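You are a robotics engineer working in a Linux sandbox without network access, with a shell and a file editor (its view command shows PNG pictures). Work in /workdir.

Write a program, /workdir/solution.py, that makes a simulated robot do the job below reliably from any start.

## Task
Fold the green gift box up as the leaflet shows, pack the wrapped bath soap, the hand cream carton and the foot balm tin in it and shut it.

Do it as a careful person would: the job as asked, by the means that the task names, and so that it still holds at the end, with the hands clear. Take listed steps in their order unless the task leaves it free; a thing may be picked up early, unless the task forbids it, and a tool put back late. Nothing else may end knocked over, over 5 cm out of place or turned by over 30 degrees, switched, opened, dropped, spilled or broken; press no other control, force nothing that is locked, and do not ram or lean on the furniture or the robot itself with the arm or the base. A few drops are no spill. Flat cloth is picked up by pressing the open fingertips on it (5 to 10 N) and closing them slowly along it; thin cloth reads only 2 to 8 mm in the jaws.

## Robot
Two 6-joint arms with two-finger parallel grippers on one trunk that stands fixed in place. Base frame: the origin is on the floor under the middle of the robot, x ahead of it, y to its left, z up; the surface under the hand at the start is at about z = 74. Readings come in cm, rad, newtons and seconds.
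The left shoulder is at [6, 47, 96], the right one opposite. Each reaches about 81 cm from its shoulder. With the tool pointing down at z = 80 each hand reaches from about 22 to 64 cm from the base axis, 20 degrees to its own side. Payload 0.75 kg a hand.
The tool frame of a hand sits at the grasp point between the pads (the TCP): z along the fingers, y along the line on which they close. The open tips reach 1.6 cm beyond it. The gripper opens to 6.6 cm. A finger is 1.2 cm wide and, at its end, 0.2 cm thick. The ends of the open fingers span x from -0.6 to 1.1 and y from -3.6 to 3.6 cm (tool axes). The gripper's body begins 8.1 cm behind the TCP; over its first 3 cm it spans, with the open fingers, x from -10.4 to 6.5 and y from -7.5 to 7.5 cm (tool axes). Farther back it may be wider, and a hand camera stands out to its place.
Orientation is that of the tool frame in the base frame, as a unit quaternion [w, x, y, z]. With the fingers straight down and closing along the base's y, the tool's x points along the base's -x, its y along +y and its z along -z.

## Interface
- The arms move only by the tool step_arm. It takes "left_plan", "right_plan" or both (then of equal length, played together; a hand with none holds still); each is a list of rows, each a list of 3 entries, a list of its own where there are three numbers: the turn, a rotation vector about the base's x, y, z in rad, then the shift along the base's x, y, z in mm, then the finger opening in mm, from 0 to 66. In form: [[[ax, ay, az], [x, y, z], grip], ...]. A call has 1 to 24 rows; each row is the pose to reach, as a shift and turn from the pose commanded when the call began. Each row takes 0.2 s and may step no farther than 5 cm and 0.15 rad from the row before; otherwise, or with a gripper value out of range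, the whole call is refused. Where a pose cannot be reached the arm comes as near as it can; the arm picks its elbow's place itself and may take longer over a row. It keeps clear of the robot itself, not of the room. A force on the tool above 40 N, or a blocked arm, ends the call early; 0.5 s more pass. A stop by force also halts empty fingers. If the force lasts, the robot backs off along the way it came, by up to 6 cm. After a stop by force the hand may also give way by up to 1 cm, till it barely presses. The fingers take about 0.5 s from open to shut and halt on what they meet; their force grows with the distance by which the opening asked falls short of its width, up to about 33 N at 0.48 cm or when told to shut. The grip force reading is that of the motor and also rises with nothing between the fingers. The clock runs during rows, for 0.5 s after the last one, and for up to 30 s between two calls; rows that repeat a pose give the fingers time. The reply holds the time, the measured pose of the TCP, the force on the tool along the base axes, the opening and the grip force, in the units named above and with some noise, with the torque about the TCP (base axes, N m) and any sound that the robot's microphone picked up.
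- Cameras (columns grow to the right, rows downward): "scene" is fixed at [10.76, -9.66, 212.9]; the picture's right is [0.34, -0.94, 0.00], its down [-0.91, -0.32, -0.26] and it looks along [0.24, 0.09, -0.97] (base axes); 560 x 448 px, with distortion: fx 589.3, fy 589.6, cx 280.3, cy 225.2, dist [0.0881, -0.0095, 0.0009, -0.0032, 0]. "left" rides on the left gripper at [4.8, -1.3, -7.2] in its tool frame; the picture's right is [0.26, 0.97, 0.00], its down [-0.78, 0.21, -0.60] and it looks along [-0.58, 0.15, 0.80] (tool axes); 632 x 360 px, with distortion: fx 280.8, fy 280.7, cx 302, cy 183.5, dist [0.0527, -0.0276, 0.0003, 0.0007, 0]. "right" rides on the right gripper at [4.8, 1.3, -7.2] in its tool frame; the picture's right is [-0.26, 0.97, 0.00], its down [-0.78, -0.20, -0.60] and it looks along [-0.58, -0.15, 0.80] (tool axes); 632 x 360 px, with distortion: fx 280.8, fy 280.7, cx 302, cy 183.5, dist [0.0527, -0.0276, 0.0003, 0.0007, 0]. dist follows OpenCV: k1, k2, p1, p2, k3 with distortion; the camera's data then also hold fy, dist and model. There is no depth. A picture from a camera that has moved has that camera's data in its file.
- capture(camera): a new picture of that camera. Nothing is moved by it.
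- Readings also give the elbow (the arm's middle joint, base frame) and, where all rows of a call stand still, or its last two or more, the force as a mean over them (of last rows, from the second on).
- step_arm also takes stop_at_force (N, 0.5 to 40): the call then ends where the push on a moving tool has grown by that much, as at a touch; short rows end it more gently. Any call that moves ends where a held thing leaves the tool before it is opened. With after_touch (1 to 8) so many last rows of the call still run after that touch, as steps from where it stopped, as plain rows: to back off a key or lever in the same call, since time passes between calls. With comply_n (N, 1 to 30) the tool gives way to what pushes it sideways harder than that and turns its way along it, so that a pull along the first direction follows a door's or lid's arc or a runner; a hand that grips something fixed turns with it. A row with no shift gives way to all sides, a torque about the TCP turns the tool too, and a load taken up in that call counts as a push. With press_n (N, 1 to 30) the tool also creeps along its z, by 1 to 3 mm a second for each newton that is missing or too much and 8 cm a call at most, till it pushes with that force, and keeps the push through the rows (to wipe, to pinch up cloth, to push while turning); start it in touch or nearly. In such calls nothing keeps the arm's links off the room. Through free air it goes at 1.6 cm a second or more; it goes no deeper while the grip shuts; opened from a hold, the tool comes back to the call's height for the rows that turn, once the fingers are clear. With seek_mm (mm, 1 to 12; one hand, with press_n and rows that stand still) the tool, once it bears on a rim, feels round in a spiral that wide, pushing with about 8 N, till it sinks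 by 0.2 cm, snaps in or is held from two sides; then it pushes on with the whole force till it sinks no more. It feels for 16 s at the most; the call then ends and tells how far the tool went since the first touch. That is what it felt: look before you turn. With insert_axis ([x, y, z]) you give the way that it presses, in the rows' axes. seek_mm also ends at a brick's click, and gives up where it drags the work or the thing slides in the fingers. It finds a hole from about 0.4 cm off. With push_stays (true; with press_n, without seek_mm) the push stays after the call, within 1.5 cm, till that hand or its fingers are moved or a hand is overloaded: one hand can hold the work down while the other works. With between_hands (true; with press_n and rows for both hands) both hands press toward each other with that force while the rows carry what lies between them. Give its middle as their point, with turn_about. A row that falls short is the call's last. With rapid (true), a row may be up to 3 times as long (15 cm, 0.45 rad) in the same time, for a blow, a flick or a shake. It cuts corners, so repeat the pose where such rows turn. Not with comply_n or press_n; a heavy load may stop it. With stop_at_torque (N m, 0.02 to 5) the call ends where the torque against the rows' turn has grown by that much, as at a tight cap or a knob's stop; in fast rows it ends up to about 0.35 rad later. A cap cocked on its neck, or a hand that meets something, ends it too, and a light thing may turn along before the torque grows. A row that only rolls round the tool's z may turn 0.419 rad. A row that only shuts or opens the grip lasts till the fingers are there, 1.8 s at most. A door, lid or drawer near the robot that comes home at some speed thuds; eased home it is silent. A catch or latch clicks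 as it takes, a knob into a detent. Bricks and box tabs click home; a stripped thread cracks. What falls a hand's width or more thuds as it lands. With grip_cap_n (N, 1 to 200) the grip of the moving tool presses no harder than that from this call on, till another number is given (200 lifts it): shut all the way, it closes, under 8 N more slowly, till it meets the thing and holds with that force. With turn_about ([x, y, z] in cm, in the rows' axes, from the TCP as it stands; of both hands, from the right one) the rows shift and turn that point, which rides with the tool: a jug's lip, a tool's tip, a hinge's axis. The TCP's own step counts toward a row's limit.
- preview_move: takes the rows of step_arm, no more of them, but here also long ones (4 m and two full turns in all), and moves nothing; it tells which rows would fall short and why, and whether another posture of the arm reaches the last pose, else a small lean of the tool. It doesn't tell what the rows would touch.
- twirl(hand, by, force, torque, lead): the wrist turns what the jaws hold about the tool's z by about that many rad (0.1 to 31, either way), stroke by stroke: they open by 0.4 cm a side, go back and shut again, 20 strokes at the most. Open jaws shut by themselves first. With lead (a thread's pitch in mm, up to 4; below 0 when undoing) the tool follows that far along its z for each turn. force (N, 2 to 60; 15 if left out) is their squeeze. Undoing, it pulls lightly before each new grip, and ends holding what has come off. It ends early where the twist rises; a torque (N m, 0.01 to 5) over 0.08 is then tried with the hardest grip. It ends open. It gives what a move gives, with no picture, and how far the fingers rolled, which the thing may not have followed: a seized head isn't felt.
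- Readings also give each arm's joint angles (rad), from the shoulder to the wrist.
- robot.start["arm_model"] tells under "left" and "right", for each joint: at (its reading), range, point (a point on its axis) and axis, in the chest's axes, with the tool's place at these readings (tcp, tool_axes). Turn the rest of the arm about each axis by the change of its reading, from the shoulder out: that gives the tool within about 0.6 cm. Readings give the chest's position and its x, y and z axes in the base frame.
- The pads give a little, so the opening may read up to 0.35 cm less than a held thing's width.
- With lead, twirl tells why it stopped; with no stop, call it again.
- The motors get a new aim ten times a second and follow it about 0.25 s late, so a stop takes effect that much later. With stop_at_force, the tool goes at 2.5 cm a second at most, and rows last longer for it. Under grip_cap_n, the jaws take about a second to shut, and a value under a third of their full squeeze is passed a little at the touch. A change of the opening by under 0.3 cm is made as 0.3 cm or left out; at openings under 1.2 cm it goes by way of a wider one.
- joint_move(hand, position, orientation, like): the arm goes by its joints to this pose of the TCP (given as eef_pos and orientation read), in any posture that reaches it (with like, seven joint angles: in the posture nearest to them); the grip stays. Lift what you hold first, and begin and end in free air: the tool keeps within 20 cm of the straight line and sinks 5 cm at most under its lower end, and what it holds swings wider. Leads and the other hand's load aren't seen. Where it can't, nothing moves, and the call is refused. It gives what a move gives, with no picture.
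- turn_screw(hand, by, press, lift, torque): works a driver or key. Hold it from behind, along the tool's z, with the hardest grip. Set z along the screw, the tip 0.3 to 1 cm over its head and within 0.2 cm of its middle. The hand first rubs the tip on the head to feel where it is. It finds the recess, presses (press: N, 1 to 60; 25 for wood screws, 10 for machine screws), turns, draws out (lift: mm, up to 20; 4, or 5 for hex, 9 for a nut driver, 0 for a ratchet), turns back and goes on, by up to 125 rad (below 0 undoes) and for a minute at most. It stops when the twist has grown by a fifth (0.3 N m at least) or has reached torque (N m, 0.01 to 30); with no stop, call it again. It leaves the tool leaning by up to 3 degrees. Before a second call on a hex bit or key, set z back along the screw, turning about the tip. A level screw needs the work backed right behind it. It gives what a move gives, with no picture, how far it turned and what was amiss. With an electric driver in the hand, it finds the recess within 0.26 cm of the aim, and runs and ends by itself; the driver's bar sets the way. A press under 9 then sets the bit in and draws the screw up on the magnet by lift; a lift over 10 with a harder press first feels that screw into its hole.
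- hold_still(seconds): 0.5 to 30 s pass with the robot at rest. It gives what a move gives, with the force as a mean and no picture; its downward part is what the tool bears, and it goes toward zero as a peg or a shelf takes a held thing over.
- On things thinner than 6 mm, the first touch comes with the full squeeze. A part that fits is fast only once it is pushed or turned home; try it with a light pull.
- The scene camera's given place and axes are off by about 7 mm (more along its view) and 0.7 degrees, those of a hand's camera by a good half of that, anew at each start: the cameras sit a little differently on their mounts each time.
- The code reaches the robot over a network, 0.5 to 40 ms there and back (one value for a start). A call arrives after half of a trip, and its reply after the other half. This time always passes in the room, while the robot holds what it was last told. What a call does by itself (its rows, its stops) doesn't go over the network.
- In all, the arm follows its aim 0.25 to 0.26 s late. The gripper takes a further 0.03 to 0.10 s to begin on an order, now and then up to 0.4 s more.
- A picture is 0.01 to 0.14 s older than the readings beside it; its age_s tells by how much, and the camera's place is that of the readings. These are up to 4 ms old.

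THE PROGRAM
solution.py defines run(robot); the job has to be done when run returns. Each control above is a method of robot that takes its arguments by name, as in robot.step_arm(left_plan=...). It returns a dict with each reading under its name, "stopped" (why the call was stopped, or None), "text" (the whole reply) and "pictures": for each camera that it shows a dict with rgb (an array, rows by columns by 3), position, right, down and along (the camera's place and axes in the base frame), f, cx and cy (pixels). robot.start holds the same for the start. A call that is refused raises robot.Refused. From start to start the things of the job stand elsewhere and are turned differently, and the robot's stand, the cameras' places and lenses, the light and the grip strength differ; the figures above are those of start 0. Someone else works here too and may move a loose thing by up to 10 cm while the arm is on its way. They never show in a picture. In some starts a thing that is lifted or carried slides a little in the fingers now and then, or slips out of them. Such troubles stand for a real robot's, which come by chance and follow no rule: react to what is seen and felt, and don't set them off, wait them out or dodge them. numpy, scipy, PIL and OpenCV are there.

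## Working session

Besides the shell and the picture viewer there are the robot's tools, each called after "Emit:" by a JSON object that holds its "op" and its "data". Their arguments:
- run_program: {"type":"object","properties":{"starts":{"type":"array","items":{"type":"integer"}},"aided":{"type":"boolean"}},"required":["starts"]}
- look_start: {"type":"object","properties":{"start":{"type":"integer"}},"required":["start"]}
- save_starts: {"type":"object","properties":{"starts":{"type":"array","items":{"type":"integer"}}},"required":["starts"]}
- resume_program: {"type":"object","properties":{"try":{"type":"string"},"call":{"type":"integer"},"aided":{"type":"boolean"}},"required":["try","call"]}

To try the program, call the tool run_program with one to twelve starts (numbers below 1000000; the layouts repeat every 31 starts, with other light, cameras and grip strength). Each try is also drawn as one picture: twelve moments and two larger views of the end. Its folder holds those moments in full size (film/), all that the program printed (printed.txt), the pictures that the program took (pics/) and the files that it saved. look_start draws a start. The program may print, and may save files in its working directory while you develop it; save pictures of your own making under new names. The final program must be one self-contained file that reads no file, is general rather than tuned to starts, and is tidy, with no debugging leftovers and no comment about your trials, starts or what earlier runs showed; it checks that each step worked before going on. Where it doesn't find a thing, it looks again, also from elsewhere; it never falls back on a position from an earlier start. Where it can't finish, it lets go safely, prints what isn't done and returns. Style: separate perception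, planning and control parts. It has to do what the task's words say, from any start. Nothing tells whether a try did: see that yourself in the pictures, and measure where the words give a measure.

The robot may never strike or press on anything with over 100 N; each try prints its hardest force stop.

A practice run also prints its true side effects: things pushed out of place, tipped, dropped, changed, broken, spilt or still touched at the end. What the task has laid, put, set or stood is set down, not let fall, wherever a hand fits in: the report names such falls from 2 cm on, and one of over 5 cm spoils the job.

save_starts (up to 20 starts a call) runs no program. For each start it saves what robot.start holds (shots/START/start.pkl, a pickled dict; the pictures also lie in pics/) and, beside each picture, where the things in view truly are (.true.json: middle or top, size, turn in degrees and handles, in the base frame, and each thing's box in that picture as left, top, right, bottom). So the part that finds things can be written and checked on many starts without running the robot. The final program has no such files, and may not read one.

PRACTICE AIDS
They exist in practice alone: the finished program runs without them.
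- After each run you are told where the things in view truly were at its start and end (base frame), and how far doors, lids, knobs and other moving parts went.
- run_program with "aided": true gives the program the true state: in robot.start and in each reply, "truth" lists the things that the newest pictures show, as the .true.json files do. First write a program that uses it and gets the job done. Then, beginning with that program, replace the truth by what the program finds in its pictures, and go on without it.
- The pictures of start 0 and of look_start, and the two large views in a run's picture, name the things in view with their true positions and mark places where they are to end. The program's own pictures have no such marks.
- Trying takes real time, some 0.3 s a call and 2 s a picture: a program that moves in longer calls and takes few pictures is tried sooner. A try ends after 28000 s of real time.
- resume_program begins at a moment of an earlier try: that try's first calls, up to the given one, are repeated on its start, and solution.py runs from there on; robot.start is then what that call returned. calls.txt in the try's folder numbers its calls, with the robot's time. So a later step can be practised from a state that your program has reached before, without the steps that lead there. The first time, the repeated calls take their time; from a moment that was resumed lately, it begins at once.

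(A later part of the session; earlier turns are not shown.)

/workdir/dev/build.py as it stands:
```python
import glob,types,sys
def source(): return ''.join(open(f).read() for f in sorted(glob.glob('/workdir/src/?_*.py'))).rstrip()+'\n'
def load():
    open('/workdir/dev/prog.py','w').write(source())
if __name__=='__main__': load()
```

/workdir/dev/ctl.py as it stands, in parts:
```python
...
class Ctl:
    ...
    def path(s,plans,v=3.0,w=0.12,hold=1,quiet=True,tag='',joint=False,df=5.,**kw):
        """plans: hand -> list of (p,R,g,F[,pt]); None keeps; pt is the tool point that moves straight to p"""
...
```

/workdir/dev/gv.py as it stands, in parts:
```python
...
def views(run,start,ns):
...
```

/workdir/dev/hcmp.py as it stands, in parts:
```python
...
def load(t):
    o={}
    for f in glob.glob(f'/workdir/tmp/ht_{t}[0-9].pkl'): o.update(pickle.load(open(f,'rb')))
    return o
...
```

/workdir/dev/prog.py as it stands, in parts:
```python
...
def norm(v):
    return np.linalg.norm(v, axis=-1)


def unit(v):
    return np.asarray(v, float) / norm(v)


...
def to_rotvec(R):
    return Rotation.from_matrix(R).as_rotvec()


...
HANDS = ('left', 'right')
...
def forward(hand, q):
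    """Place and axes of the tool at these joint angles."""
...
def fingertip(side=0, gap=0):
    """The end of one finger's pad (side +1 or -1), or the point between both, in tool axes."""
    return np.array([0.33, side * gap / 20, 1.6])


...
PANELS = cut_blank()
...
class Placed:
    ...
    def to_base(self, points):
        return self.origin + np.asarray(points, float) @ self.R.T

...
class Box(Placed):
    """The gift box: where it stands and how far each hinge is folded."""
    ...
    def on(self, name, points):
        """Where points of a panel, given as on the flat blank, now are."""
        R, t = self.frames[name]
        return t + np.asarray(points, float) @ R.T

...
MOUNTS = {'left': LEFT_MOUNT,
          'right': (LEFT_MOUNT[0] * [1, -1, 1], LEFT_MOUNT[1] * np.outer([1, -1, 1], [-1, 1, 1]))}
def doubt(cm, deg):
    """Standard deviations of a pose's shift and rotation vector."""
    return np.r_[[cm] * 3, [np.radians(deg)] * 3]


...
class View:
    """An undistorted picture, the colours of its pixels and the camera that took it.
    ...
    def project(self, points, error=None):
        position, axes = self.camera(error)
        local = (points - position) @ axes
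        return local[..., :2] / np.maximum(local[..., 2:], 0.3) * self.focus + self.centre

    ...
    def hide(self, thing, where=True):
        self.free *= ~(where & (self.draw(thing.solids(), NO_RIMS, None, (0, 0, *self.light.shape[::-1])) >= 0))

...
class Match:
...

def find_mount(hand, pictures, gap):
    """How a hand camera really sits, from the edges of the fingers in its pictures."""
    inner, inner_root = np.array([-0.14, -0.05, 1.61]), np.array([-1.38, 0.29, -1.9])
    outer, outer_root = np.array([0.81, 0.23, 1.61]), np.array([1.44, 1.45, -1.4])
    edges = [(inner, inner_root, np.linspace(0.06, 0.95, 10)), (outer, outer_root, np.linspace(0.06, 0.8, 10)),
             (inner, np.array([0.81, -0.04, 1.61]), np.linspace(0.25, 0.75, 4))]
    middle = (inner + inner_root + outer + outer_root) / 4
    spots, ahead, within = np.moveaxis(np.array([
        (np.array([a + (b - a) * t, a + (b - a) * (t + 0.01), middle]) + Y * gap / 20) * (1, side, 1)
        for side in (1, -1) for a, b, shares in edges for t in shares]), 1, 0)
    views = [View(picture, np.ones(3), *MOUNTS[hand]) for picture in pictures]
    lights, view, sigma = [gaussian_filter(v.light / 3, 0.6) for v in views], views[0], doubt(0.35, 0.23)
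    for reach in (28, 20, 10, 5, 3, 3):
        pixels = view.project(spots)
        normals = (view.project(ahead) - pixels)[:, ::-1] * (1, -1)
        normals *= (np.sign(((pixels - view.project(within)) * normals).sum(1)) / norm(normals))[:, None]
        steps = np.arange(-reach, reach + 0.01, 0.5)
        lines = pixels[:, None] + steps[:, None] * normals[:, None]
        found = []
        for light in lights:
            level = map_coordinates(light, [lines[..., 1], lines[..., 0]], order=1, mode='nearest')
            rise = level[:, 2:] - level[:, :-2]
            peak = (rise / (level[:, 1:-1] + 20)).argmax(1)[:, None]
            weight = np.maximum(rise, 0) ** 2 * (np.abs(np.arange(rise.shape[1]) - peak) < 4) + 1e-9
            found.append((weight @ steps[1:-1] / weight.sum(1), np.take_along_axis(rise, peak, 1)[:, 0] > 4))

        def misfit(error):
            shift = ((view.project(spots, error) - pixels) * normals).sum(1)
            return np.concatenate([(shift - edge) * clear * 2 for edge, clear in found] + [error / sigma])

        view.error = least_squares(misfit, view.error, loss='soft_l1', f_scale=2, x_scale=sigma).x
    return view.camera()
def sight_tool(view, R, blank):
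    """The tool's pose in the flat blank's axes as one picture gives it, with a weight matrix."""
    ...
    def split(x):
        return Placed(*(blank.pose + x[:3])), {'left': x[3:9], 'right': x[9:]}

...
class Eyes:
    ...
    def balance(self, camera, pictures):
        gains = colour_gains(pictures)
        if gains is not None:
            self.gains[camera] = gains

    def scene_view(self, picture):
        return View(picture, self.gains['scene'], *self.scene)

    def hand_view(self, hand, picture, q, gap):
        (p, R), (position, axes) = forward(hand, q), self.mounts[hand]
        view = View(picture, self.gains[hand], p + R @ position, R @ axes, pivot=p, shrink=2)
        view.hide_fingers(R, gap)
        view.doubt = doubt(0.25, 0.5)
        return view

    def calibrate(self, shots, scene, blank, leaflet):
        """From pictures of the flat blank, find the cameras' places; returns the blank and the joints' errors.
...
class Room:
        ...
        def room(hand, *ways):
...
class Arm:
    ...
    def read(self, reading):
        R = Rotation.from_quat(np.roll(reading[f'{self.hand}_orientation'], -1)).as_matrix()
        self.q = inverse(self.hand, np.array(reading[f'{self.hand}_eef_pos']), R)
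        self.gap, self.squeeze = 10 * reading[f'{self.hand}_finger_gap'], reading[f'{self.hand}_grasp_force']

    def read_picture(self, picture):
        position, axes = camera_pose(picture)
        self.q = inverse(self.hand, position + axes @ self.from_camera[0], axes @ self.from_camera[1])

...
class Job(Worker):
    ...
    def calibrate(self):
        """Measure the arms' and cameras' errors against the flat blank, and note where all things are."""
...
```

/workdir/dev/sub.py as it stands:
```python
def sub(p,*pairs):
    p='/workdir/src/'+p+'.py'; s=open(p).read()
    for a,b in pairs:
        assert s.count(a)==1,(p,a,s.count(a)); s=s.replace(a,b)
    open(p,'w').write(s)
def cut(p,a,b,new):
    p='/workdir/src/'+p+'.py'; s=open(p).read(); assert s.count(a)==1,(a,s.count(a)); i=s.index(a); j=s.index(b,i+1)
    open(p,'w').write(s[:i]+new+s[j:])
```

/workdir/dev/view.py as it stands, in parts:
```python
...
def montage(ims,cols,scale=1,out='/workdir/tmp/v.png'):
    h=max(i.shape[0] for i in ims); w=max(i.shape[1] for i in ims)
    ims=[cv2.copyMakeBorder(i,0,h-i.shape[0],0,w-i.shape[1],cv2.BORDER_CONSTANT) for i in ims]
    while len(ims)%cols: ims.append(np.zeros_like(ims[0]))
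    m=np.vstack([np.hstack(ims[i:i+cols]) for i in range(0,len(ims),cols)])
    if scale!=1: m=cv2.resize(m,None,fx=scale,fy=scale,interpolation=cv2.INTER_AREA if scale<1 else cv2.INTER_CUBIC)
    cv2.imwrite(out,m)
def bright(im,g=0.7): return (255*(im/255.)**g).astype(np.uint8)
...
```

```bash
cd /workdir && cat > dev/cal.py <<'E'
import sys,glob,json,pickle; sys.path.insert(0,'/workdir/dev')
import prog; from prog import *
np.set_printoptions(precision=2,suppress=True,linewidth=200)
def pic(f):
    p=json.load(open(f[:-4]+'.json')); p['rgb']=cv2.imread(f)[:,:,::-1].copy(); return p
def shots(d,hand):
    F=sorted(glob.glob(f'{d}/pics/*_{hand}.png')); return [pic(f) for f in F[1:7]]
def dm(hand,m):
    n=MOUNTS[hand]; return m[0]-n[0],np.degrees(to_rotvec(m[1]@n[1].T))
if __name__=='__main__':
    for d in sorted(glob.glob('/workdir/runs/'+sys.argv[1])):
        print(d[-12:],*[x for h in HANDS for x in dm(h,find_mount(h,shots(d,h),66))])
E
python3 dev/cal.py '15[02]_*'; python3 dev/cal.py '14[89]_*'
```

```text
150_start432 [-0.19  0.05 -0.49] [ 0.01 -0.08 -0.22] [ 0.55  0.46 -0.19] [-0.12 -0.07 -0.28]
150_start433 [ 0.09 -0.37  0.44] [ 0.15 -0.01  0.17] [ 0.05  0.17 -0.52] [-0.14 -0.07  0.02]
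150_start434 [-0.22  0.31  0.17] [-0.37  0.22  0.1 ] [ 0.02 -0.11  0.28] [-0.2  -0.12  0.13]
150_start435 [-0.65 -0.08  0.62] [ 0.01 -0.08 -0.05] [ 0.26  0.02 -0.79] [-0.15  0.14 -0.06]
150_start436 [-0.25 -0.11  0.2 ] [ 0.22  0.33 -0.01] [0.03 0.02 0.01] [-0.04 -0.    0.18]
150_start437 [-0.39  0.06  0.58] [ 0.31 -0.02 -0.55] [ 0.15 -0.12  0.07] [-0.29  0.24  0.16]
150_start438 [-0.36  0.1   0.6 ] [ 0.1  -0.08 -0.07] [-0.27  0.04  0.  ] [-0.38 -0.21  0.01]
150_start439 [-0.44  0.27  0.98] [-0.37 -0.35 -0.33] [-0.18  0.34  0.26] [-0.21 -0.25  0.06]
150_start440 [ 0.13 -0.01  0.23] [-0.03  0.26  0.11] [ 0.42 -0.09 -0.43] [-0.36  0.2   0.  ]
150_start441 [-0.39  0.06  0.99] [-0.09  0.03 -0.04] [ 0.24 -0.03  0.15] [ 0.1  -0.48 -0.31]
150_start442 [ 0.15 -0.11 -0.44] [ 0.11 -0.09 -0.22] [ 0.06 -0.01 -0.47] [-0.14  0.49 -0.27]
150_start443 [-0.71  0.57  0.48] [-0.28  0.02 -0.3 ] [-0.31 -0.07 -0.36] [-0.31 -0.23  0.05]
152_start444 [-0.03 -0.3   0.2 ] [0.03 0.12 0.16] [-0.19 -0.41  0.35] [-0.13 -0.25 -0.51]
152_start445 [ 0.08 -0.18 -0.41] [ 0.08  0.13 -0.33] [-0.38 -0.01  0.7 ] [ 0.11 -0.2   0.05]
152_start446 [-0.14 -0.15 -0.19] [-0.16 -0.19  0.08] [-0.39  0.07  0.56] [-0.43 -0.23  0.16]
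152_start447 [-0.83  2.98  2.44] [ 6.74 -0.69 17.51] [-0.03 -0.23 -0.35] [ 0.19 -0.09 -0.29]
152_start448 [ 0.08  0.36 -0.21] [-0.17 -0.03  0.01] [0.42 0.26 0.  ] [-0.45  0.3  -0.14]
152_start449 [-0.    0.08 -0.34] [-0.37 -0.09 -0.03] [ 0.11 -0.23 -0.12] [-0.65 -0.2   0.34]
152_start450 [-0.21  0.06  0.89] [-0.22  0.24 -0.04] [-0.41 -0.14  0.48] [-0.1  -0.11 -0.04]
152_start451 [-0.25  0.38  0.04] [ 0.02  0.1  -0.42] [ 0.29  0.42 -0.38] [-0.1   0.02 -0.26]
152_start452 [-0.28 -0.05  0.11] [ 0.17 -0.18  0.04] [-0.16 -0.06 -0.1 ] [-0.   -0.12  0.07]
152_start453 [-0.07  0.21 -0.45] [-0.03 -0.17 -0.25] [-0.03  0.48 -0.15] [-0.39 -0.01 -0.02]
152_start454 [-0.18  0.29 -0.06] [-0.03  0.21  0.01] [-0.21 -0.47  0.27] [0.08 0.16 0.01]
152_start472 [-0.1  -0.03  0.38] [-0.36  0.03 -0.05] [-0.02 -0.1   0.45] [ 0.08  0.38 -0.22]
148_start408 [-0.29  0.26  0.28] [-0.24 -0.24 -0.16] [ 0.19  0.13 -0.17] [-0.02  0.12  0.12]
148_start409 [-0.32  0.51  0.25] [-0.07  0.04  0.16] [-0.03  0.01  0.3 ] [-0.22 -0.07 -0.26]
148_start410 [0.25 0.07 0.16] [ 0.05  0.28 -0.29] [-0.73 -0.46  0.51] [-0.36 -0.27  0.42]
148_start411 [-0.2   0.26 -0.12] [-0.22  0.06 -0.  ] [-0.22 -0.28 -0.01] [ 0.43 -0.49  0.06]
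148_start412 [0.42 0.04 0.11] [-0.25  0.25 -0.16] [0.11 0.33 0.12] [ 0.1   0.18 -0.33]
148_start413 [-0.26 -0.06 -0.02] [-0.01  0.29  0.15] [ 0.06 -0.08 -0.85] [-0.07  0.02 -0.61]
148_start414 [ 0.19  0.03 -0.09] [ 0.09  0.19 -0.14] [-0.15 -0.1   0.29] [ 0.   -0.37 -0.44]
148_start415 [-0.21  0.16  0.03] [-0.08 -0.19 -0.1 ] [-0.27  0.07  0.36] [-0.28  0.41  0.3 ]
148_start416 [-0.18  0.08  0.07] [ 0.21  0.22 -0.25] [ 0.57  0.23 -0.6 ] [-0.17  0.34  0.41]
148_start417 [-0.41  0.12  0.66] [-0.04 -0.25 -0.24] [0.15 0.43 0.31] [ 0.01 -0.05 -0.13]
148_start418 [ 0.03 -0.24 -0.02] [-0.28 -0.07  0.16] [-0.62 -0.12  0.61] [ 0.03 -0.02 -0.17]
148_start419 [-0.28  0.24  0.64] [-0.13 -0.21  0.07] [0.17 0.18 0.16] [-0.36 -0.02  0.32]
149_start420 [0.07 0.   0.18] [ 0.09  0.17 -0.03] [-0.45  0.06 -0.13] [ 0.06 -0.48 -0.03]
149_start421 [-0.59  0.21  0.05] [-0.2  -0.   -0.14] [ 0.37 -0.32 -0.14] [0.1  0.24 0.16]
149_start422 [-0.06  0.24 -0.23] [ 0.12 -0.2  -0.29] [-0.11  0.01  0.04] [ 0.14 -0.27  0.29]
149_start423 [ 0.27 -0.05  0.74] [ 0.12  0.38 -0.09] [-0.25  0.05 -0.01] [-0.09 -0.23 -0.33]
149_start424 [-0.26  0.03  0.57] [-0.07  0.12 -0.58] [-0.61 -0.39  0.24] [-0.04  0.4  -0.09]
149_start425 [-0.06 -0.1   0.  ] [-0.25 -0.03  0.09] [-0.56 -0.16  0.64] [-0.1  -0.17 -0.19]
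149_start426 [-0.34  0.13 -0.15] [ 0.31 -0.26 -0.11] [ 0.2  -0.09 -0.08] [0.13 0.05 0.23]
149_start427 [0.08 0.13 0.11] [0.03 0.17 0.39] [ 0.02 -0.11  0.11] [-0.05 -0.1  -0.07]
149_start428 [-0.71  0.42  1.22] [-0.16 -0.08 -0.2 ] [-0.14  0.06  0.16] [-0.08  0.39  0.21]
149_start429 [-0.38  0.05  0.4 ] [-0.24  0.06 -0.17] [ 0.87  0.25 -0.2 ] [-0.37  0.24  0.12]
149_start430 [ 0.58 -0.11 -0.26] [ 0.22  0.09 -0.21] [-0.28  0.03  0.34] [-0.25 -0.41  0.02]
149_start431 [-0.08 -0.1   0.12] [ 0.25  0.17 -0.16] [-0.38 -0.27  0.31] [ 0.15 -0.26  0.16]
```

```bash
cd /workdir && cat > dev/cal2.py <<'E'
import sys; sys.path.insert(0,'/workdir/dev')
from cal import *
from view import montage,bright
inner, inner_root = np.array([-0.14, -0.05, 1.61]), np.array([-1.38, 0.29, -1.9])
outer, outer_root = np.array([0.81, 0.23, 1.61]), np.array([1.44, 1.45, -1.4])
edges = [(inner, inner_root, np.linspace(0.06, 0.95, 10)), (outer, outer_root, np.linspace(0.06, 0.8, 10)),
         (inner, np.array([0.81, -0.04, 1.61]), np.linspace(0.25, 0.75, 4))]
spots=np.array([(a+(b-a)*t+Y*3.3)*(1,s,1) for s in (1,-1) for a,b,sh in edges for t in sh])
def overlay(d,hand,mounts,idx=(0,2)):
    P=shots(d,hand); ims=[]
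    for i in idx:
        p=P[i]; K=np.array([[p['f'],0,p['cx']],[0,p['fy'],p['cy']],[0,0,1.]]); im=bright(cv2.undistort(p['rgb'],K,np.array(p['dist'],float))[:,:,::-1].copy(),0.6)
        for m,c in zip(mounts,((0,255,255),(0,0,255),(255,255,0))):
            for u in View(p,np.ones(3),*m).project(spots): cv2.circle(im,tuple(np.round(u).astype(int)),2,c,-1)
        ims.append(im[::-1,::-1].copy())
    return ims
if __name__=='__main__':
    d='/workdir/runs/152_start447'
    montage(overlay(d,'left',[MOUNTS['left'],find_mount('left',shots(d,'left'),66)]),2,1.1)
E
python3 dev/cal2.py
```

```text
(no output)
```

View /workdir/tmp/v.png

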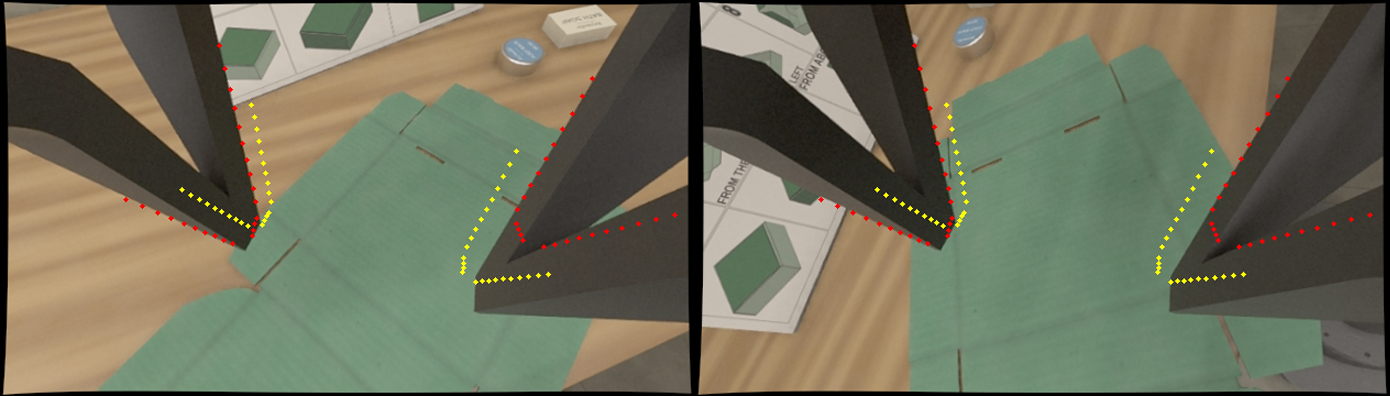

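```bash
cd /workdir && cp dev/prog.py dev/prog_old.py && python3 - <<'E'
import sys; sys.path.insert(0,'dev')
from sub import *
cut('c_see','    views = [View(picture, np.ones(3), *MOUNTS[hand]) for picture in pictures]\n','        steps = np.arange(-reach',
'''    views = [View(picture, np.ones(3), *MOUNTS[hand]) for picture in pictures]
    lights, view, sigma = [gaussian_filter(v.light / 3, 0.6) for v in views], views[0], doubt(0.35, 0.23)
    pixels = view.project(spots)
    normals = (view.project(ahead) - pixels)[:, ::-1] * (1, -1)
    normals *= (np.sign(((pixels - view.project(within)) * normals).sum(1)) / norm(normals))[:, None]

    shifts = np.array(list(itertools.product(np.arange(-1.8, 1.81, 0.1), repeat=3)))
    usual, shifted = gaussian_filter(np.mean(np.log(lights), axis=0), 2), view.project(spots - shifts[:, None])
    rises = sampled(usual, shifted + 3 * normals) - sampled(usual, shifted - 3 * normals)
    view.error[:3] = shifts[np.minimum(rises, 0.5).sum(1).argmax()]

    for reach in (10, 5, 3, 3):
        pixels = view.project(spots)
''')
sub('c_see',("map_coordinates(light, [lines[..., 1], lines[..., 0]], order=1, mode='nearest')","sampled(light, lines)"),
('def find_mount(','''def sampled(layer, pixels):
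    return map_coordinates(layer, [pixels[..., 1], pixels[..., 0]], order=1, mode='nearest')


def find_mount('''))
E
grep -n map_coordinates src/*.py | cut -c1-160; python3 dev/build.py
cat > dev/cal3.py <<'E'
import sys,time; sys.path.insert(0,'/workdir/dev')
from cal import *
import prog_old
from multiprocessing import Pool
cv2.setNumThreads(1)
def job(a):
    d,h=a
    try: P=shots(d,h)
    except Exception as e: return None
    if len(P)<6: return None
    t=time.process_time(); n=find_mount(h,P,66); t=time.process_time()-t; o=prog_old.find_mount(h,P,66)
    nom=MOUNTS[h]; rng=np.random.default_rng(abs(hash(d[-3:]+h))%1000); dev=[]
    for k in range(2):
        MOUNTS[h]=(n[0]+unit(rng.normal(size=3))*1.5,nom[1]); m=find_mount(h,P,66); MOUNTS[h]=nom
        v=[View(P[0],np.ones(3),*x) for x in (m,n)]; tips=np.array([fingertip(1,66),fingertip(-1,66)]); dev.append(norm(v[0].project(tips)-v[1].project(tips)).max())
    return d.split('/')[-1],h,norm(n[0]-o[0]),np.degrees(norm(to_rotvec(n[1]@o[1].T))),*dm(h,n),max(dev),t
if __name__=='__main__':
    D={d.split('start')[1]:d for d in sorted(glob.glob('/workdir/runs/1[2-5]*')) if glob.glob(d+'/pics/000_scene.png') and len(glob.glob(d+'/pics/*_right.png'))>7 and 'resum' not in open(d+'/calls.txt').read()[:200] and open(d+'/calls.txt').read().startswith('1 ')}
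    with Pool(4) as p: R=[r for r in p.map(job,[(d,h) for d in D.values() for h in HANDS]) if r]
    print(len(R),'diff to old',np.percentile([r[2] for r in R],[50,90,99]),np.percentile([r[3] for r in R],[50,90,99]),'px under wrong guesses',np.percentile([r[6] for r in R],[50,90,99,100]),'t',np.mean([r[7] for r in R]))
    for r in R:
        if r[2]>0.1 or r[3]>0.2 or r[6]>3 or norm(r[5])>0.9: print(r[0],r[1],np.round(r[2:4],2),r[4],r[5],round(r[6],1))
E
nproc; timeout 560 python3 dev/cal3.py
```

```text
src/a_head.py:16:from scipy.ndimage import binary_opening, binary_propagation, gaussian_filter, label, map_coordinates
src/c_see.py:265:    return map_coordinates(layer, [pixels[..., 1], pixels[..., 0]], order=1, mode='nearest')
2
194 diff to old [0. 0. 0.] [0.   0.01 0.02] px under wrong guesses [0.01 0.02 0.03 0.04] t 0.3143976292525775
121_start356 left [0. 0.] [0.27 0.59 0.14] [-0.86 -0.25 -0.45] 0.0
153_start447 left [ 3.35 19.1 ] [-1.02  0.18  0.59] [-0.06  0.09 -0.41] 0.0
```

```bash
cd /workdir && python3 - <<'E'
import glob,re,numpy as np
for f in sorted(glob.glob('runs/*/log.txt')+glob.glob('runs/*/printed.txt')):
    if int(f.split('/')[1][:3])<100: continue
    for l in open(f):
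        m=re.match(r'\s+offsets \[(.*?)\] \[(.*?)\]',l)
        if m:
            A=np.abs([np.array(g.split(),float) for g in m.groups()])
            if A[:,2].max()>2.6 or A[:,1].max()>2 or A[:,4].max()>4: print(f,l.strip())
E
python3 - <<'E'
import sys; sys.path.insert(0,'/workdir/dev')
from cal import *; from cal2 import *
d='/workdir/runs/152_start447'
montage(overlay(d,'left',[MOUNTS['left'],find_mount('left',shots(d,'left'),66)]),2,1.0)
E
```

```text
runs/109_start356/log.txt offsets [-0.  -0.3 -0.1  3.4 -2.   1.7] [-1.   0.  -0.6 -0.3  4.1  5.5] leaflet [64.   9.9 -6. ] box e [ 0.1 -0.5 -1.6]
runs/139_start395/log.txt offsets [ 1.2 -4.1  7.8 -0.5 -5.3  4.1] [ 1.5  0.1 -0.3  1.5 -0.2 -1.6] leaflet [63.5 21.  16.2] box e [-1.9  1.3  1.7]
runs/153_start447/printed.txt offsets [ 0.  -1.6  3.3 -3.5 -3.9 17. ] [ 2.2  0.1 -0.4 -3.5 -0.6 -0.3] leaflet [69.5 11.   7.5] box e [-0.6  0.2 -0.1]
```

View /workdir/tmp/v.png

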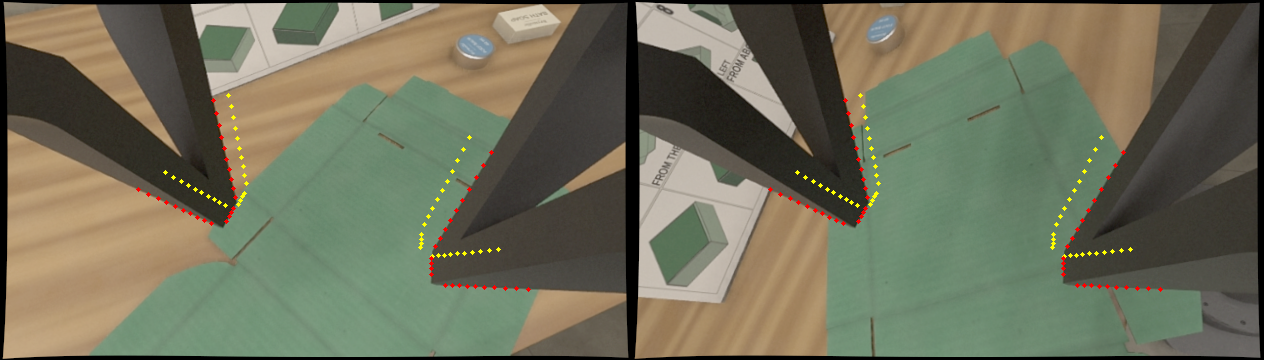

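```bash
cd /workdir && ls -d runs/*start395; head -22 runs/139_start395/log.txt | cut -c1-200; tail -4 runs/139_start395/log.txt | cut -c1-200; grep -c Trying runs/139_start395/log.txt; python3 dev/cal.py '139_start395'; sed -n '/^def lookouts/,/^$/p;' src/d_plan.py; sed -n '/^def lookouts/,$p' src/d_plan.py | head -30
```

```text
runs/139_start395
runs/144_start395
runs/145_start395
runs/146_start395
== 0 #0 find the box [0s] 
== 1 #0 measure the box and the goods [2s] 
  #1 calibrate  [43.7 15.5 22.2] e[0.1 0.9 0.1]  w0.002
  #31 calibrate  [43.7 15.6 22. ] e[ 0.1  1.  -0.1]  w0.002
  #33 goods soap[50.4 -9.2 97.2]e[-1.   1.6  2.2] z75.1 t0 tin[ 36.1  -9.2 175.5]e[-1.1  1.2  0. ] z75.1 t0 carton[ 34.3 -19.7  46.5]e[-0.8  1.   1.5] z75.1 t0
  offsets [ 1.2 -4.1  7.8 -0.5 -5.3  4.1] [ 1.5  0.1 -0.3  1.5 -0.2 -1.6] leaflet [63.5 21.  16.2] box e [-1.9  1.3  1.7]
== 2 #34 raise the first side [76s] 
  #35 goods soap[50.3 -9.2 96.5]e[-1.1  1.6  1.5] z75.1 t0 tin[ 36.1  -9.2 175.5]e[-1.1  1.2  0. ] z75.1 t0 carton[ 34.3 -19.7  46.5]e[-0.8  1.   1.5] z75.1 t0
  plan Bend ('left side', 'left', 1, 0) 3.0 
  #38 approach l [41.7 15.9 23.7] e[-1.9  1.3  1.7] ls=1/0 lbe=7/0 lfe=6/-0 trim[ 0.  -0.1  0.2]1.7 w0.000
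  stroke 140 18(-0.2 0.8 g54/1)
  #47 bend l [41.1 16.  23.3] e[-1.9  1.3  1.7] ls=3/0 lbe=6/0 lfe=6/0 trim[-0.  -0.1  0.3]1.7 w0.000
  stroke 140 23(-0.0 0.9 g53/4)
  #57 bend l [40.  15.8 22. ] e[-2.   1.2  1.6] ls=7/6 lbe=7/0 lfe=6/0 trim[ 0.  -0.2  0.2]1.1 w0.000
  stroke 140 21(-0.3 0.8 g54/1)
  #67 bend l [39.7 15.6 21.1] e[-1.9  1.2  1.7] ls=5/6 lbe=6/0 lfe=6/0 trim[-0.  -0.1  0.1]1.2 w0.000
  stroke 140 20(-0.3 0.8 g53/4)
  #77 bend l [39.  15.3 18. ] e[-1.9  1.2  1.7] ls=23/23 lbe=6/0 lfe=3/0 trim[-0.2 -0.1  0.1]1.6 w0.000
  stroke 140 20(1.1 0.7 g55/9)
  #87 bend l [39.1 15.6 16.1] e[-1.9  1.2  1.7] ls=40/38 lbe=0/0 lfe=1/0 trim[-0.1 -0.1 -0. ]1.5 w0.000
  stroke 140 21(1.7 0.6 g52/3)
  #99 bend l [39.1 15.4 15.5] e[-1.9  1.2  1.7] ls=79/77 lbe=-1/0 lfe=-0/0 trim[ 0.1 -0.   0.2]1.3 w0.000
  #1046 goods tin[ 42.  -38.   35.7]e[0.1 1.4 0. ] z75.1 t0
FAILED Trouble('the tin could not be moved')
travel err [0.4 0.6 0.7] [-0.1  0.1 -0.2]
#1046 [1779s] bw=21 fw=90 iw=89 lbe=88 lfe=90 llw=90 ls=89 lf=75 rbe=88 rfe=90 rlw=91 rs=89 wt=90
3
139_start395 [-0.62  0.21  0.79] [-0.44 -0.12 -0.19] [-0.16  0.19  0.05] [-0.27 -0.09 -0.28]
def lookouts(room, hand, target):
    """Poses from which a hand's camera sees a point, with its joints at varied angles."""
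    m, towards = MIRROR[hand], (target - SHOULDER[hand]) * FLAT
    heading, ways = np.degrees(np.arctan2(towards[1], towards[0])), []
    for yaw, roll, pitch, height in ((0, 0, 10, 30), (50, -25, 0, 25), (-50, 25, 0, 25), (-80 * m, -20 * m, -10, 23),
                                     (20 * m, 20 * m, -20, 28), (-30 * m, 0, -30, 23)):
        R = turn(UP, heading) @ turn(Y, pitch) @ turn(X, roll) @ turn(UP, yaw) @ DOWN
        sight = R @ unit([-0.33, 0, 0.94])
        ideal = target + sight * height / sight[2] - R @ MOUNTS[hand][0]
        spots = ideal + np.array(list(itertools.product(range(-24, 25, 3), range(-24, 25, 3), (0, 4))))
        ease = room.ease(hand, spots, np.broadcast_to(R, (len(spots), 3, 3)), 66)
        ways.append(Way(spots[np.argmax(10 * np.minimum(ease, 4) - norm(spots - ideal))], R, 66))
    return ways

def lookouts(room, hand, target):
    """Poses from which a hand's camera sees a point, with its joints at varied angles."""
    m, towards = MIRROR[hand], (target - SHOULDER[hand]) * FLAT
    heading, ways = np.degrees(np.arctan2(towards[1], towards[0])), []
    for yaw, roll, pitch, height in ((0, 0, 10, 30), (50, -25, 0, 25), (-50, 25, 0, 25), (-80 * m, -20 * m, -10, 23),
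                                     (20 * m, 20 * m, -20, 28), (-30 * m, 0, -30, 23)):
        R = turn(UP, heading) @ turn(Y, pitch) @ turn(X, roll) @ turn(UP, yaw) @ DOWN
        sight = R @ unit([-0.33, 0, 0.94])
        ideal = target + sight * height / sight[2] - R @ MOUNTS[hand][0]
        spots = ideal + np.array(list(itertools.product(range(-24, 25, 3), range(-24, 25, 3), (0, 4))))
        ease = room.ease(hand, spots, np.broadcast_to(R, (len(spots), 3, 3)), 66)
        ways.append(Way(spots[np.argmax(10 * np.minimum(ease, 4) - norm(spots - ideal))], R, 66))
    return ways
```

```bash
cd /workdir && cat > dev/cal4.py <<'E'
import sys,time; sys.path.insert(0,'/workdir/dev')
from cal import *
from multiprocessing import Pool
cv2.setNumThreads(1)
def load(d):
    L=pickle.load(open(d+'/log2.pkl','rb')); sh=[]; k=0
    for e in L[:24]:
        e['pic']['rgb']=cv2.imdecode(e['pic']['rgb'],1); eyes,room,arms=pickle.loads(e['state'])
        if e['cam']!='scene' and len(sh)<12: a=arms[e['cam']]; a.read_picture(e['pic']); sh.append((e['cam'],a.q,e['pic']))
        elif len(sh)==12 and e['cam']=='scene':
            k+=1
            if k==2: return sh,eyes,room,e
def run(d,verbose=False):
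    try: sh,eyes,room,e=load(d)
    except Exception as x: return None
    if [s[0] for s in sh]!=['left']*6+['right']*6: return None
    out=[]; so=prog.solve_offsets
    def spy(sightings,blank):
        b,off=so(sightings,blank); res=[]
        for hand,q,(ps,Rs,W) in sightings:
            p,R=forward(hand,q+off[hand]); r=np.r_[p-b.to_base(ps),to_rotvec(R@(b.R@Rs).T)]; res.append((hand[0]+str([i for i,s in enumerate(sh) if s[1] is q][0]%6),round(float(norm(W@r)),1)))
        out.append((b.pose,off,res)); return b,off
    prog.solve_offsets=spy
    sc=eyes.scene_view(e['pic']); sc.hide(room.leaflet); t=time.process_time()
    eyes.calibrate(sh,sc,room.box,room.leaflet); prog.solve_offsets=so; T=e['truth']['green gift box']
    if verbose:
        for b,off,res in out: print(b,np.degrees(off['left']),np.degrees(off['right']),res)
    b,off,res=out[-1]
    return d.split('/')[-1],b-np.r_[T['centre'][:2],T['yaw']],np.degrees(off['left']),np.degrees(off['right']),res,time.process_time()-t
if __name__=='__main__':
    if len(sys.argv)>1: print(run(glob.glob('/workdir/runs/'+sys.argv[1])[0],True)); sys.exit()
    D={}
    for d in sorted(glob.glob('/workdir/runs/1[1-5]*')):
        if glob.glob(d+'/log2.pkl') and any(l.startswith('== 1 ') for f in glob.glob(d+'/log.txt')+[d+'/printed.txt'] for l in open(f)): D[d.split('start')[1]]=d
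    with Pool(2) as p:
        for r in p.imap(run,D.values()):
            if r: print(r[0],r[1].round(1),r[2].round(1),r[3].round(1),len(r[4]),max(r[4],key=lambda x:x[1]),round(np.median([x[1] for x in r[4]]),1),flush=True)
E
python3 dev/cal4.py 139_start395; python3 dev/cal4.py 153_start447; timeout 540 python3 dev/cal4.py | tee tmp/cal_before.txt
```

```text
[42.15 15.74 23.04] [ 0.88 -2.97  5.89 -0.61 -4.21  2.91] [ 1.15  0.28 -0.54  1.51 -0.09 -1.25] [('l0', 6.0), ('l1', 5.8), ('l2', 3.6), ('l3', 8.6), ('l4', 9.1), ('l5', 6.8), ('r0', 1.9), ('r1', 0.9), ('r2', 0.8), ('r3', 0.9), ('r4', 2.4), ('r5', 1.3)]
[41.81 16.   23.43] [ 1.02 -3.76  7.35 -0.71 -5.12  3.85] [ 1.4   0.49 -0.91  1.61  0.07 -1.31] [('l0', 8.5), ('l1', 2.8), ('l2', 5.1), ('l3', 7.8), ('l4', 7.7), ('l5', 6.4), ('r0', 1.7), ('r1', 2.0), ('r2', 4.9), ('r3', 2.9), ('r4', 2.6), ('r5', 3.1)]
[41.66 16.02 23.47] [ 1.02 -4.    7.89 -0.64 -5.47  3.78] [ 1.54  0.29 -0.6   1.62 -0.02 -1.25] [('l0', 8.3), ('l1', 6.2), ('l2', 4.6), ('l3', 8.3), ('l4', 7.7), ('l5', 6.6), ('r0', 2.2), ('r1', 1.1), ('r2', 2.7), ('r3', 3.4), ('r4', 2.3), ('r5', 2.3)]
('139_start395', array([-1.94,  1.42,  1.47]), array([ 1.02, -4.  ,  7.89, -0.64, -5.47,  3.78]), array([ 1.54,  0.29, -0.6 ,  1.62, -0.02, -1.25]), [('l0', 8.3), ('l1', 6.2), ('l2', 4.6), ('l3', 8.3), ('l4', 7.7), ('l5', 6.6), ('r0', 2.2), ('r1', 1.1), ('r2', 2.7), ('r3', 3.4), ('r4', 2.3), ('r5', 2.3)], 6.493896547)
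[43.31 13.22 30.62] [-0.28 -0.92  1.12  1.34 -2.15  3.37] [ 1.59 -0.05 -0.25 -3.58 -0.68 -0.65] [('l0', 2.7), ('l1', 2.6), ('l2', 2.6), ('l3', 16.6), ('l4', 1.2), ('l5', 1.6), ('r0', 1.1), ('r1', 1.8), ('r2', 7.3), ('r3', 1.3), ('r4', 2.8), ('r5', 1.3)]
[43.32 13.16 30.6 ] [ 0.02 -0.49  0.53  1.17 -1.69  3.95] [ 1.53 -0.14 -0.18 -3.5  -0.63 -0.71] [('l0', 1.6), ('l1', 2.3), ('l2', 1.8), ('l3', 12.7), ('l4', 1.9), ('l5', 3.9), ('r0', 3.8), ('r1', 1.0), ('r2', 3.3), ('r3', 1.5), ('r4', 2.6), ('r5', 1.2)]
[43.45 13.01 30.29] [-0.05 -0.3   0.23  1.22 -1.67  3.5 ] [ 1.39 -0.18 -0.09 -3.44 -0.61 -0.48] [('l0', 1.0), ('l1', 2.7), ('l2', 1.5), ('l3', 12.4), ('l4', 1.4), ('l5', 2.8), ('r0', 0.6), ('r1', 1.4), ('r2', 4.0), ('r3', 4.4), ('r4', 2.3), ('r5', 1.7)]
('153_start447', array([ 0.15, -0.39, -0.71]), array([-0.05, -0.3 ,  0.23,  1.22, -1.67,  3.5 ]), array([ 1.39, -0.18, -0.09, -3.44, -0.61, -0.48]), [('l0', 1.0), ('l1', 2.7), ('l2', 1.5), ('l3', 12.4), ('l4', 1.4), ('l5', 2.8), ('r0', 0.6), ('r1', 1.4), ('r2', 4.0), ('r3', 4.4), ('r4', 2.3), ('r5', 1.7)], 6.296553901)
121_start349 [ 0.5 -0.  -0.4] [-0.1 -0.1 -0.   0.  -1.5 -2.6] [ 0.5  0.8 -0.8 -2.2 -1.   0.9] 12 ('r1', 5.7) 2.4
121_start355 [ 0.2 -0.4 -0.6] [-1.   0.2 -0.9  3.7  0.1  1.8] [-1.4 -0.3  0.6  0.8  1.4 -2.9] 12 ('r0', 5.7) 1.9
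121_start356 [ 0.2 -0.5 -1.6] [-0.2 -0.4 -0.   3.4 -2.1  1.6] [-1.2 -0.  -0.6 -0.1  4.1  5.1] 12 ('r4', 7.7) 1.2
121_start357 [0.1 0.9 0.1] [-1.7 -0.4  0.4 -0.4  1.4  0.3] [-0.8  1.5 -1.8  2.1  1.  -4.5] 12 ('r2', 16.7) 3.2
121_start358 [ 0.4 -0.6 -1.5] [ 1.2  0.3 -0.8 -1.  -1.7 -3. ] [-2.3 -0.3  0.4  3.5  2.  -1.3] 12 ('r2', 3.3) 1.8
121_start362 [ 0.1 -0.   0.5] [-0.1  0.1 -0.4 -0.2  0.2  4.6] [ 0.4  0.2 -0.1 -1.  -0.6 -3.8] 12 ('r4', 12.9) 1.9
128_start365 [-0.3  0.1  0.4] [-0.1  0.5 -0.8 -0.3  2.2 -2.1] [ 0.6  0.2 -0.1 -0.4 -0.9  1.3] 12 ('r4', 8.2) 2.0
128_start366 [ 0.1 -0.2 -1. ] [ 1.2 -0.2 -0.  -0.7 -1.1  0.8] [ 0.2 -0.1 -0.1 -0.4  1.   0.5] 12 ('r2', 3.4) 1.8
124_start367 [ 0.9 -0.7 -1.1] [ 1.7  0.9 -1.6 -2.  -1.7 -0.8] [ 0.8  0.  -0.3 -3.5 -1.2 -1.1] 12 ('l0', 2.9) 1.6
124_start368 [ 0.5 -0.3 -0.7] [ 0.1  0.7 -1.5  1.1 -0.6 -0. ] [-1.5 -0.5  0.5  2.9 -0.7  1.4] 12 ('r4', 3.6) 1.6
124_start369 [ 0.1  0.1 -0.3] [-0.9  0.2 -1.1  2.1  1.7  0.3] [ 1.1  0.7 -1.  -1.8 -0.9 -1.9] 12 ('r3', 4.0) 1.4
124_start370 [ 0.6 -0.1 -0.5] [-1.   0.2 -0.7  2.9 -0.4  3.9] [-1.  -0.3  0.2  2.9 -1.4 -0.4] 12 ('r1', 2.7) 1.8
124_start371 [ 0.  -0.2 -0.3] [ 2.2  0.5 -0.9 -4.5  0.7  2.9] [ 0.8  0.1  0.  -2.  -1.4  3.4] 12 ('r0', 3.0) 1.4
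124_start372 [-0.1 -0.  -0.2] [-0.1 -0.2  0.   0.1  0.2  2. ] [ 1.5  0.7 -0.7 -4.3  0.4 -0.6] 12 ('r2', 5.2) 2.3
128_start373 [-0.3 -0.2 -0.3] [-0.2 -0.2 -0.1  1.1  1.   0.1] [-0.5 -0.2  0.1  1.1  1.2 -2.1] 12 ('l3', 9.9) 2.0
128_start374 [ 0.4 -0.4 -0.4] [-1.6 -0.1 -0.4  5.1 -0.4 -1.4] [-0.8 -0.1  0.3  1.2 -0.2  2. ] 12 ('r3', 2.8) 1.6
128_start375 [ 0.2 -0.4 -0.4] [ 0.8  0.5 -0.9 -0.9  0.1  1.5] [-0.4 -0.4  0.4  1.  -1.   3.9] 12 ('l2', 2.6) 1.9
128_start376 [ 0.3 -0.2  0.2] [-0.2  0.  -0.3  0.8 -0.8  0.6] [ 0.8 -0.1 -0.1 -2.1 -1.5 -2. ] 12 ('l0', 2.4) 1.6
128_start377 [ 0.4 -0.1 -0.6] [-0.1  0.3 -0.6  0.3 -0.5  1. ] [ 1.   0.4 -0.6 -2.1 -1.1 -0.5] 12 ('r3', 2.6) 1.6
128_start378 [-0.  -0.4 -1.2] [ 0.4  0.  -0.3  0.4 -0.2 -0.8] [-1.  -0.3  0.   2.4  1.1 -0.1] 12 ('r3', 5.7) 1.7
135_start381 [ 0.3 -0.7 -0.3] [ 0.1  0.5 -1.3  1.8 -0.4 -1.7] [-0.1  0.5 -0.3 -2.4  1.3 -0. ] 12 ('r2', 3.2) 1.8
139_start387 [ 0.2 -0.5 -1.8] [-0.3 -0.  -0.3  3.3 -1.9  1.4] [-1.   0.2 -0.7 -0.3  4.   5.6] 12 ('r4', 4.6) 1.8
139_start388 [-0.4  0.4  0.5] [-0.6 -0.4  0.6 -0.1  1.3  1.7] [-0.5  0.4 -1.2  2.5  1.8 -4.7] 12 ('r4', 8.0) 1.8
139_start389 [ 0.4 -0.6 -1.5] [ 1.2  0.4 -0.9 -0.9 -1.6 -3. ] [-2.3 -0.1  0.1  3.5  2.1 -1.3] 12 ('r2', 2.9) 1.7
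139_start390 [-0.2 -0.8 -1. ] [ 0.5 -0.  -0.2  1.4 -0.4  1.9] [ 0.5 -0.2  0.7 -3.2  1.2 -1.6] 12 ('l0', 3.0) 1.9
139_start391 [-0.3  0.  -0.9] [-1.  -0.1 -0.3  2.   1.6  0.7] [-1.1 -0.6  0.4  3.6  1.  -0.8] 12 ('l5', 3.3) 2.0
139_start392 [-0.2 -0.2 -0.7] [ 0.7  0.4 -0.9 -1.8  1.1 -1.5] [-0.4  0.1 -0.1  0.6  1.  -2.7] 12 ('r1', 3.8) 1.8
147_start393 [0.4 0.1 0.4] [-0.3  0.6 -1.1 -0.2  0.5  4.5] [ 0.5  1.3 -1.6 -1.5 -0.  -3.6] 12 ('r1', 11.0) 2.4
139_start394 [-0.1 -0.4  0.2] [ 1.2  0.7 -1.1 -2.1  0.5  1.7] [ 1.7  0.1  0.1 -4.9 -0.6  0.6] 12 ('l4', 3.3) 2.0
139_start395 [-1.9  1.4  1.5] [ 1.  -4.   7.9 -0.6 -5.5  3.8] [ 1.5  0.3 -0.6  1.6 -0.  -1.2] 12 ('l0', 8.3) 4.0
147_start396 [-0.3  0.1  0.2] [-0.   0.5 -0.7 -0.3  2.2 -2.5] [ 0.5  0.2  0.1 -0.6 -1.   1.5] 12 ('r4', 8.5) 1.7
147_start397 [ 0.2 -0.2 -0.9] [ 1.  -0.5  0.2 -0.6 -1.2  0.6] [ 0.  -0.3  0.1 -0.4  0.8 -0. ] 12 ('r2', 3.6) 1.6
139_start398 [ 1.  -0.6 -1.3] [ 1.5  0.7 -1.5 -2.  -1.8 -1.4] [ 0.8  0.1 -0.2 -3.5 -1.4 -0.8] 12 ('l5', 2.5) 1.6
147_start399 [ 0.6 -0.4 -0.8] [-0.   0.4 -1.   1.1 -1.  -0.3] [-1.6 -0.4  0.6  3.1 -0.9  1.5] 12 ('r2', 3.5) 1.6
147_start400 [-0.   0.1 -0.2] [-0.8  0.2 -0.9  2.   1.6  0.7] [ 1.2  0.5 -0.5 -1.7 -1.1 -2. ] 12 ('l1', 3.6) 1.7
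147_start401 [ 0.6 -0.1 -0.4] [-1.2  0.4 -1.1  2.9 -0.1  3.7] [-1.  -0.4  0.3  2.8 -1.7 -0.4] 12 ('r1', 3.0) 1.8
147_start402 [ 0.  -0.4 -0.6] [ 2.3  0.9 -1.5 -4.3  1.   2.8] [ 0.8 -0.4  0.8 -1.9 -1.5  3.5] 12 ('r2', 2.9) 1.8
147_start403 [-0.2 -0.1 -0.1] [ 0.3  0.  -0.1  0.   0.3  2.6] [ 1.7  0.5 -0.5 -4.5  0.3 -0.6] 12 ('r3', 3.0) 2.1
147_start404 [-0.4 -0.1 -0.3] [-0.  -0.1  0.   1.1  1.   0.2] [-0.3 -0.3  0.3  1.1  1.1 -1.9] 12 ('l3', 7.3) 2.2
147_start405 [ 0.5 -0.5 -0.4] [-1.6 -0.1 -0.4  5.  -0.5 -1.4] [-1.  -0.1 -0.   1.2  0.1  1.7] 12 ('r2', 2.9) 1.7
147_start406 [ 0.2 -0.4 -0.4] [ 0.9  0.6 -1.1 -1.   0.2  1.7] [-0.4 -0.6  0.8  1.  -1.3  3.8] 12 ('r2', 3.1) 1.6
147_start407 [ 0.2 -0.3 -0.3] [-0.1 -0.1 -0.1  0.8 -0.9  0.4] [ 0.9 -0.1 -0.1 -1.9 -1.3 -1.4] 12 ('l1', 2.6) 1.7
153_start447 [ 0.1 -0.4 -0.7] [-0.1 -0.3  0.2  1.2 -1.7  3.5] [ 1.4 -0.2 -0.1 -3.4 -0.6 -0.5] 12 ('l3', 12.4) 2.0
```

```bash
cd /workdir && grep -h "offsets" $(for s in 23 54 85 116 147 178 209 240 271 302 333 364; do ls runs/*_start$s/log.txt runs/*_start$s/printed.txt 2>/dev/null; done) /dev/null | cut -c1-150; cat > dev/cal5.py <<'E'
import sys; sys.path.insert(0,'/workdir/dev')
from cal4 import *
from view import montage,bright
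sh,eyes,room,e=load(glob.glob('/workdir/runs/'+sys.argv[1])[0]); T=e['truth']['green gift box']; tb=Box(*T['centre'][:2],T['yaw']); ims=[]
for hand in HANDS:
    P=[p for h,_,p in sh if h==hand]; eyes.balance(hand,P); eyes.mounts[hand]=find_mount(hand,P,66)
for hand,q,p in sh:
    v=eyes.hand_view(hand,p,q,66); v.hide(room.leaflet); s=sight_tool(v,forward(hand,q)[1],tb)
    print(hand,q,v.error[:3],np.degrees(v.error[3:]))
    if hand!=sys.argv[2]: continue
    K=np.array([[p['f'],0,p['cx']],[0,p['fy'],p['cy']],[0,0,1.]]); im=bright(cv2.undistort(np.asarray(p['rgb']),K,np.array(p['dist'],float))[:,:,::-1].copy())
    for n,pan in PANELS.items():
        u=(v.project(tb.on(n,pan.outline))+0.5)*2-0.5
        if np.abs(u).max()<3000: cv2.polylines(im,[np.round(u).astype(np.int32)],True,(0,0,255),1)
    ims.append(im[::-1,::-1].copy())
montage(ims,3,0.75)
E
python3 dev/cal5.py 139_start395 left
```

```text
left [ 0.58  0.32  1.48 -0.01  1.51 -0.02] [ 0.65 -0.31 -0.94] [-0.43  0.57  1.33]
left [0.26 0.31 1.75 0.42 1.26 0.36] [ 0.46 -0.08 -0.32] [-0.26  1.2   1.7 ]
left [ 0.91  0.34  1.68 -0.44  1.28 -0.4 ] [ 0.12 -0.62 -0.7 ] [-0.77 -1.16 -0.64]
left [ 1.12  0.19  1.85 -0.41  1.15  2.12] [ 0.36  0.96 -0.68] [-3.71 -1.1  -1.33]
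left [-0.22 -0.18  2.14  0.5   1.24 -1.42] [ 0.7  -1.35 -1.76] [ 2.43  1.75 -0.19]
left [ 0.76 -0.61  2.67 -0.15  0.55  0.79] [ 0.58  0.56 -1.61] [-2.86 -0.84 -0.93]
right [ 1.    0.68  0.9  -0.    1.74  0.01] [-0.22  0.39  0.29] [0.78 1.27 1.08]
right [ 1.23  0.82  0.84 -0.43  1.58 -0.61] [-0.2   0.19 -0.02] [-0.36  1.8   0.96]
right [0.77 0.84 0.84 0.42 1.56 0.64] [-0.02  0.11  0.18] [1.96 0.23 0.82]
right [ 1.28  0.79  0.88 -0.37  1.42  1.77] [-0.14 -0.52 -0.58] [0.65 0.69 1.7 ]
right [ 0.56  0.61  1.03  0.45  1.34 -0.9 ] [-0.34  0.1   0.32] [ 1.56 -0.44  0.44]
right [ 1.03  0.34  1.65 -0.04  0.63  0.6 ] [-0.01  0.27  0.48] [-0.02  0.7   0.06]
```

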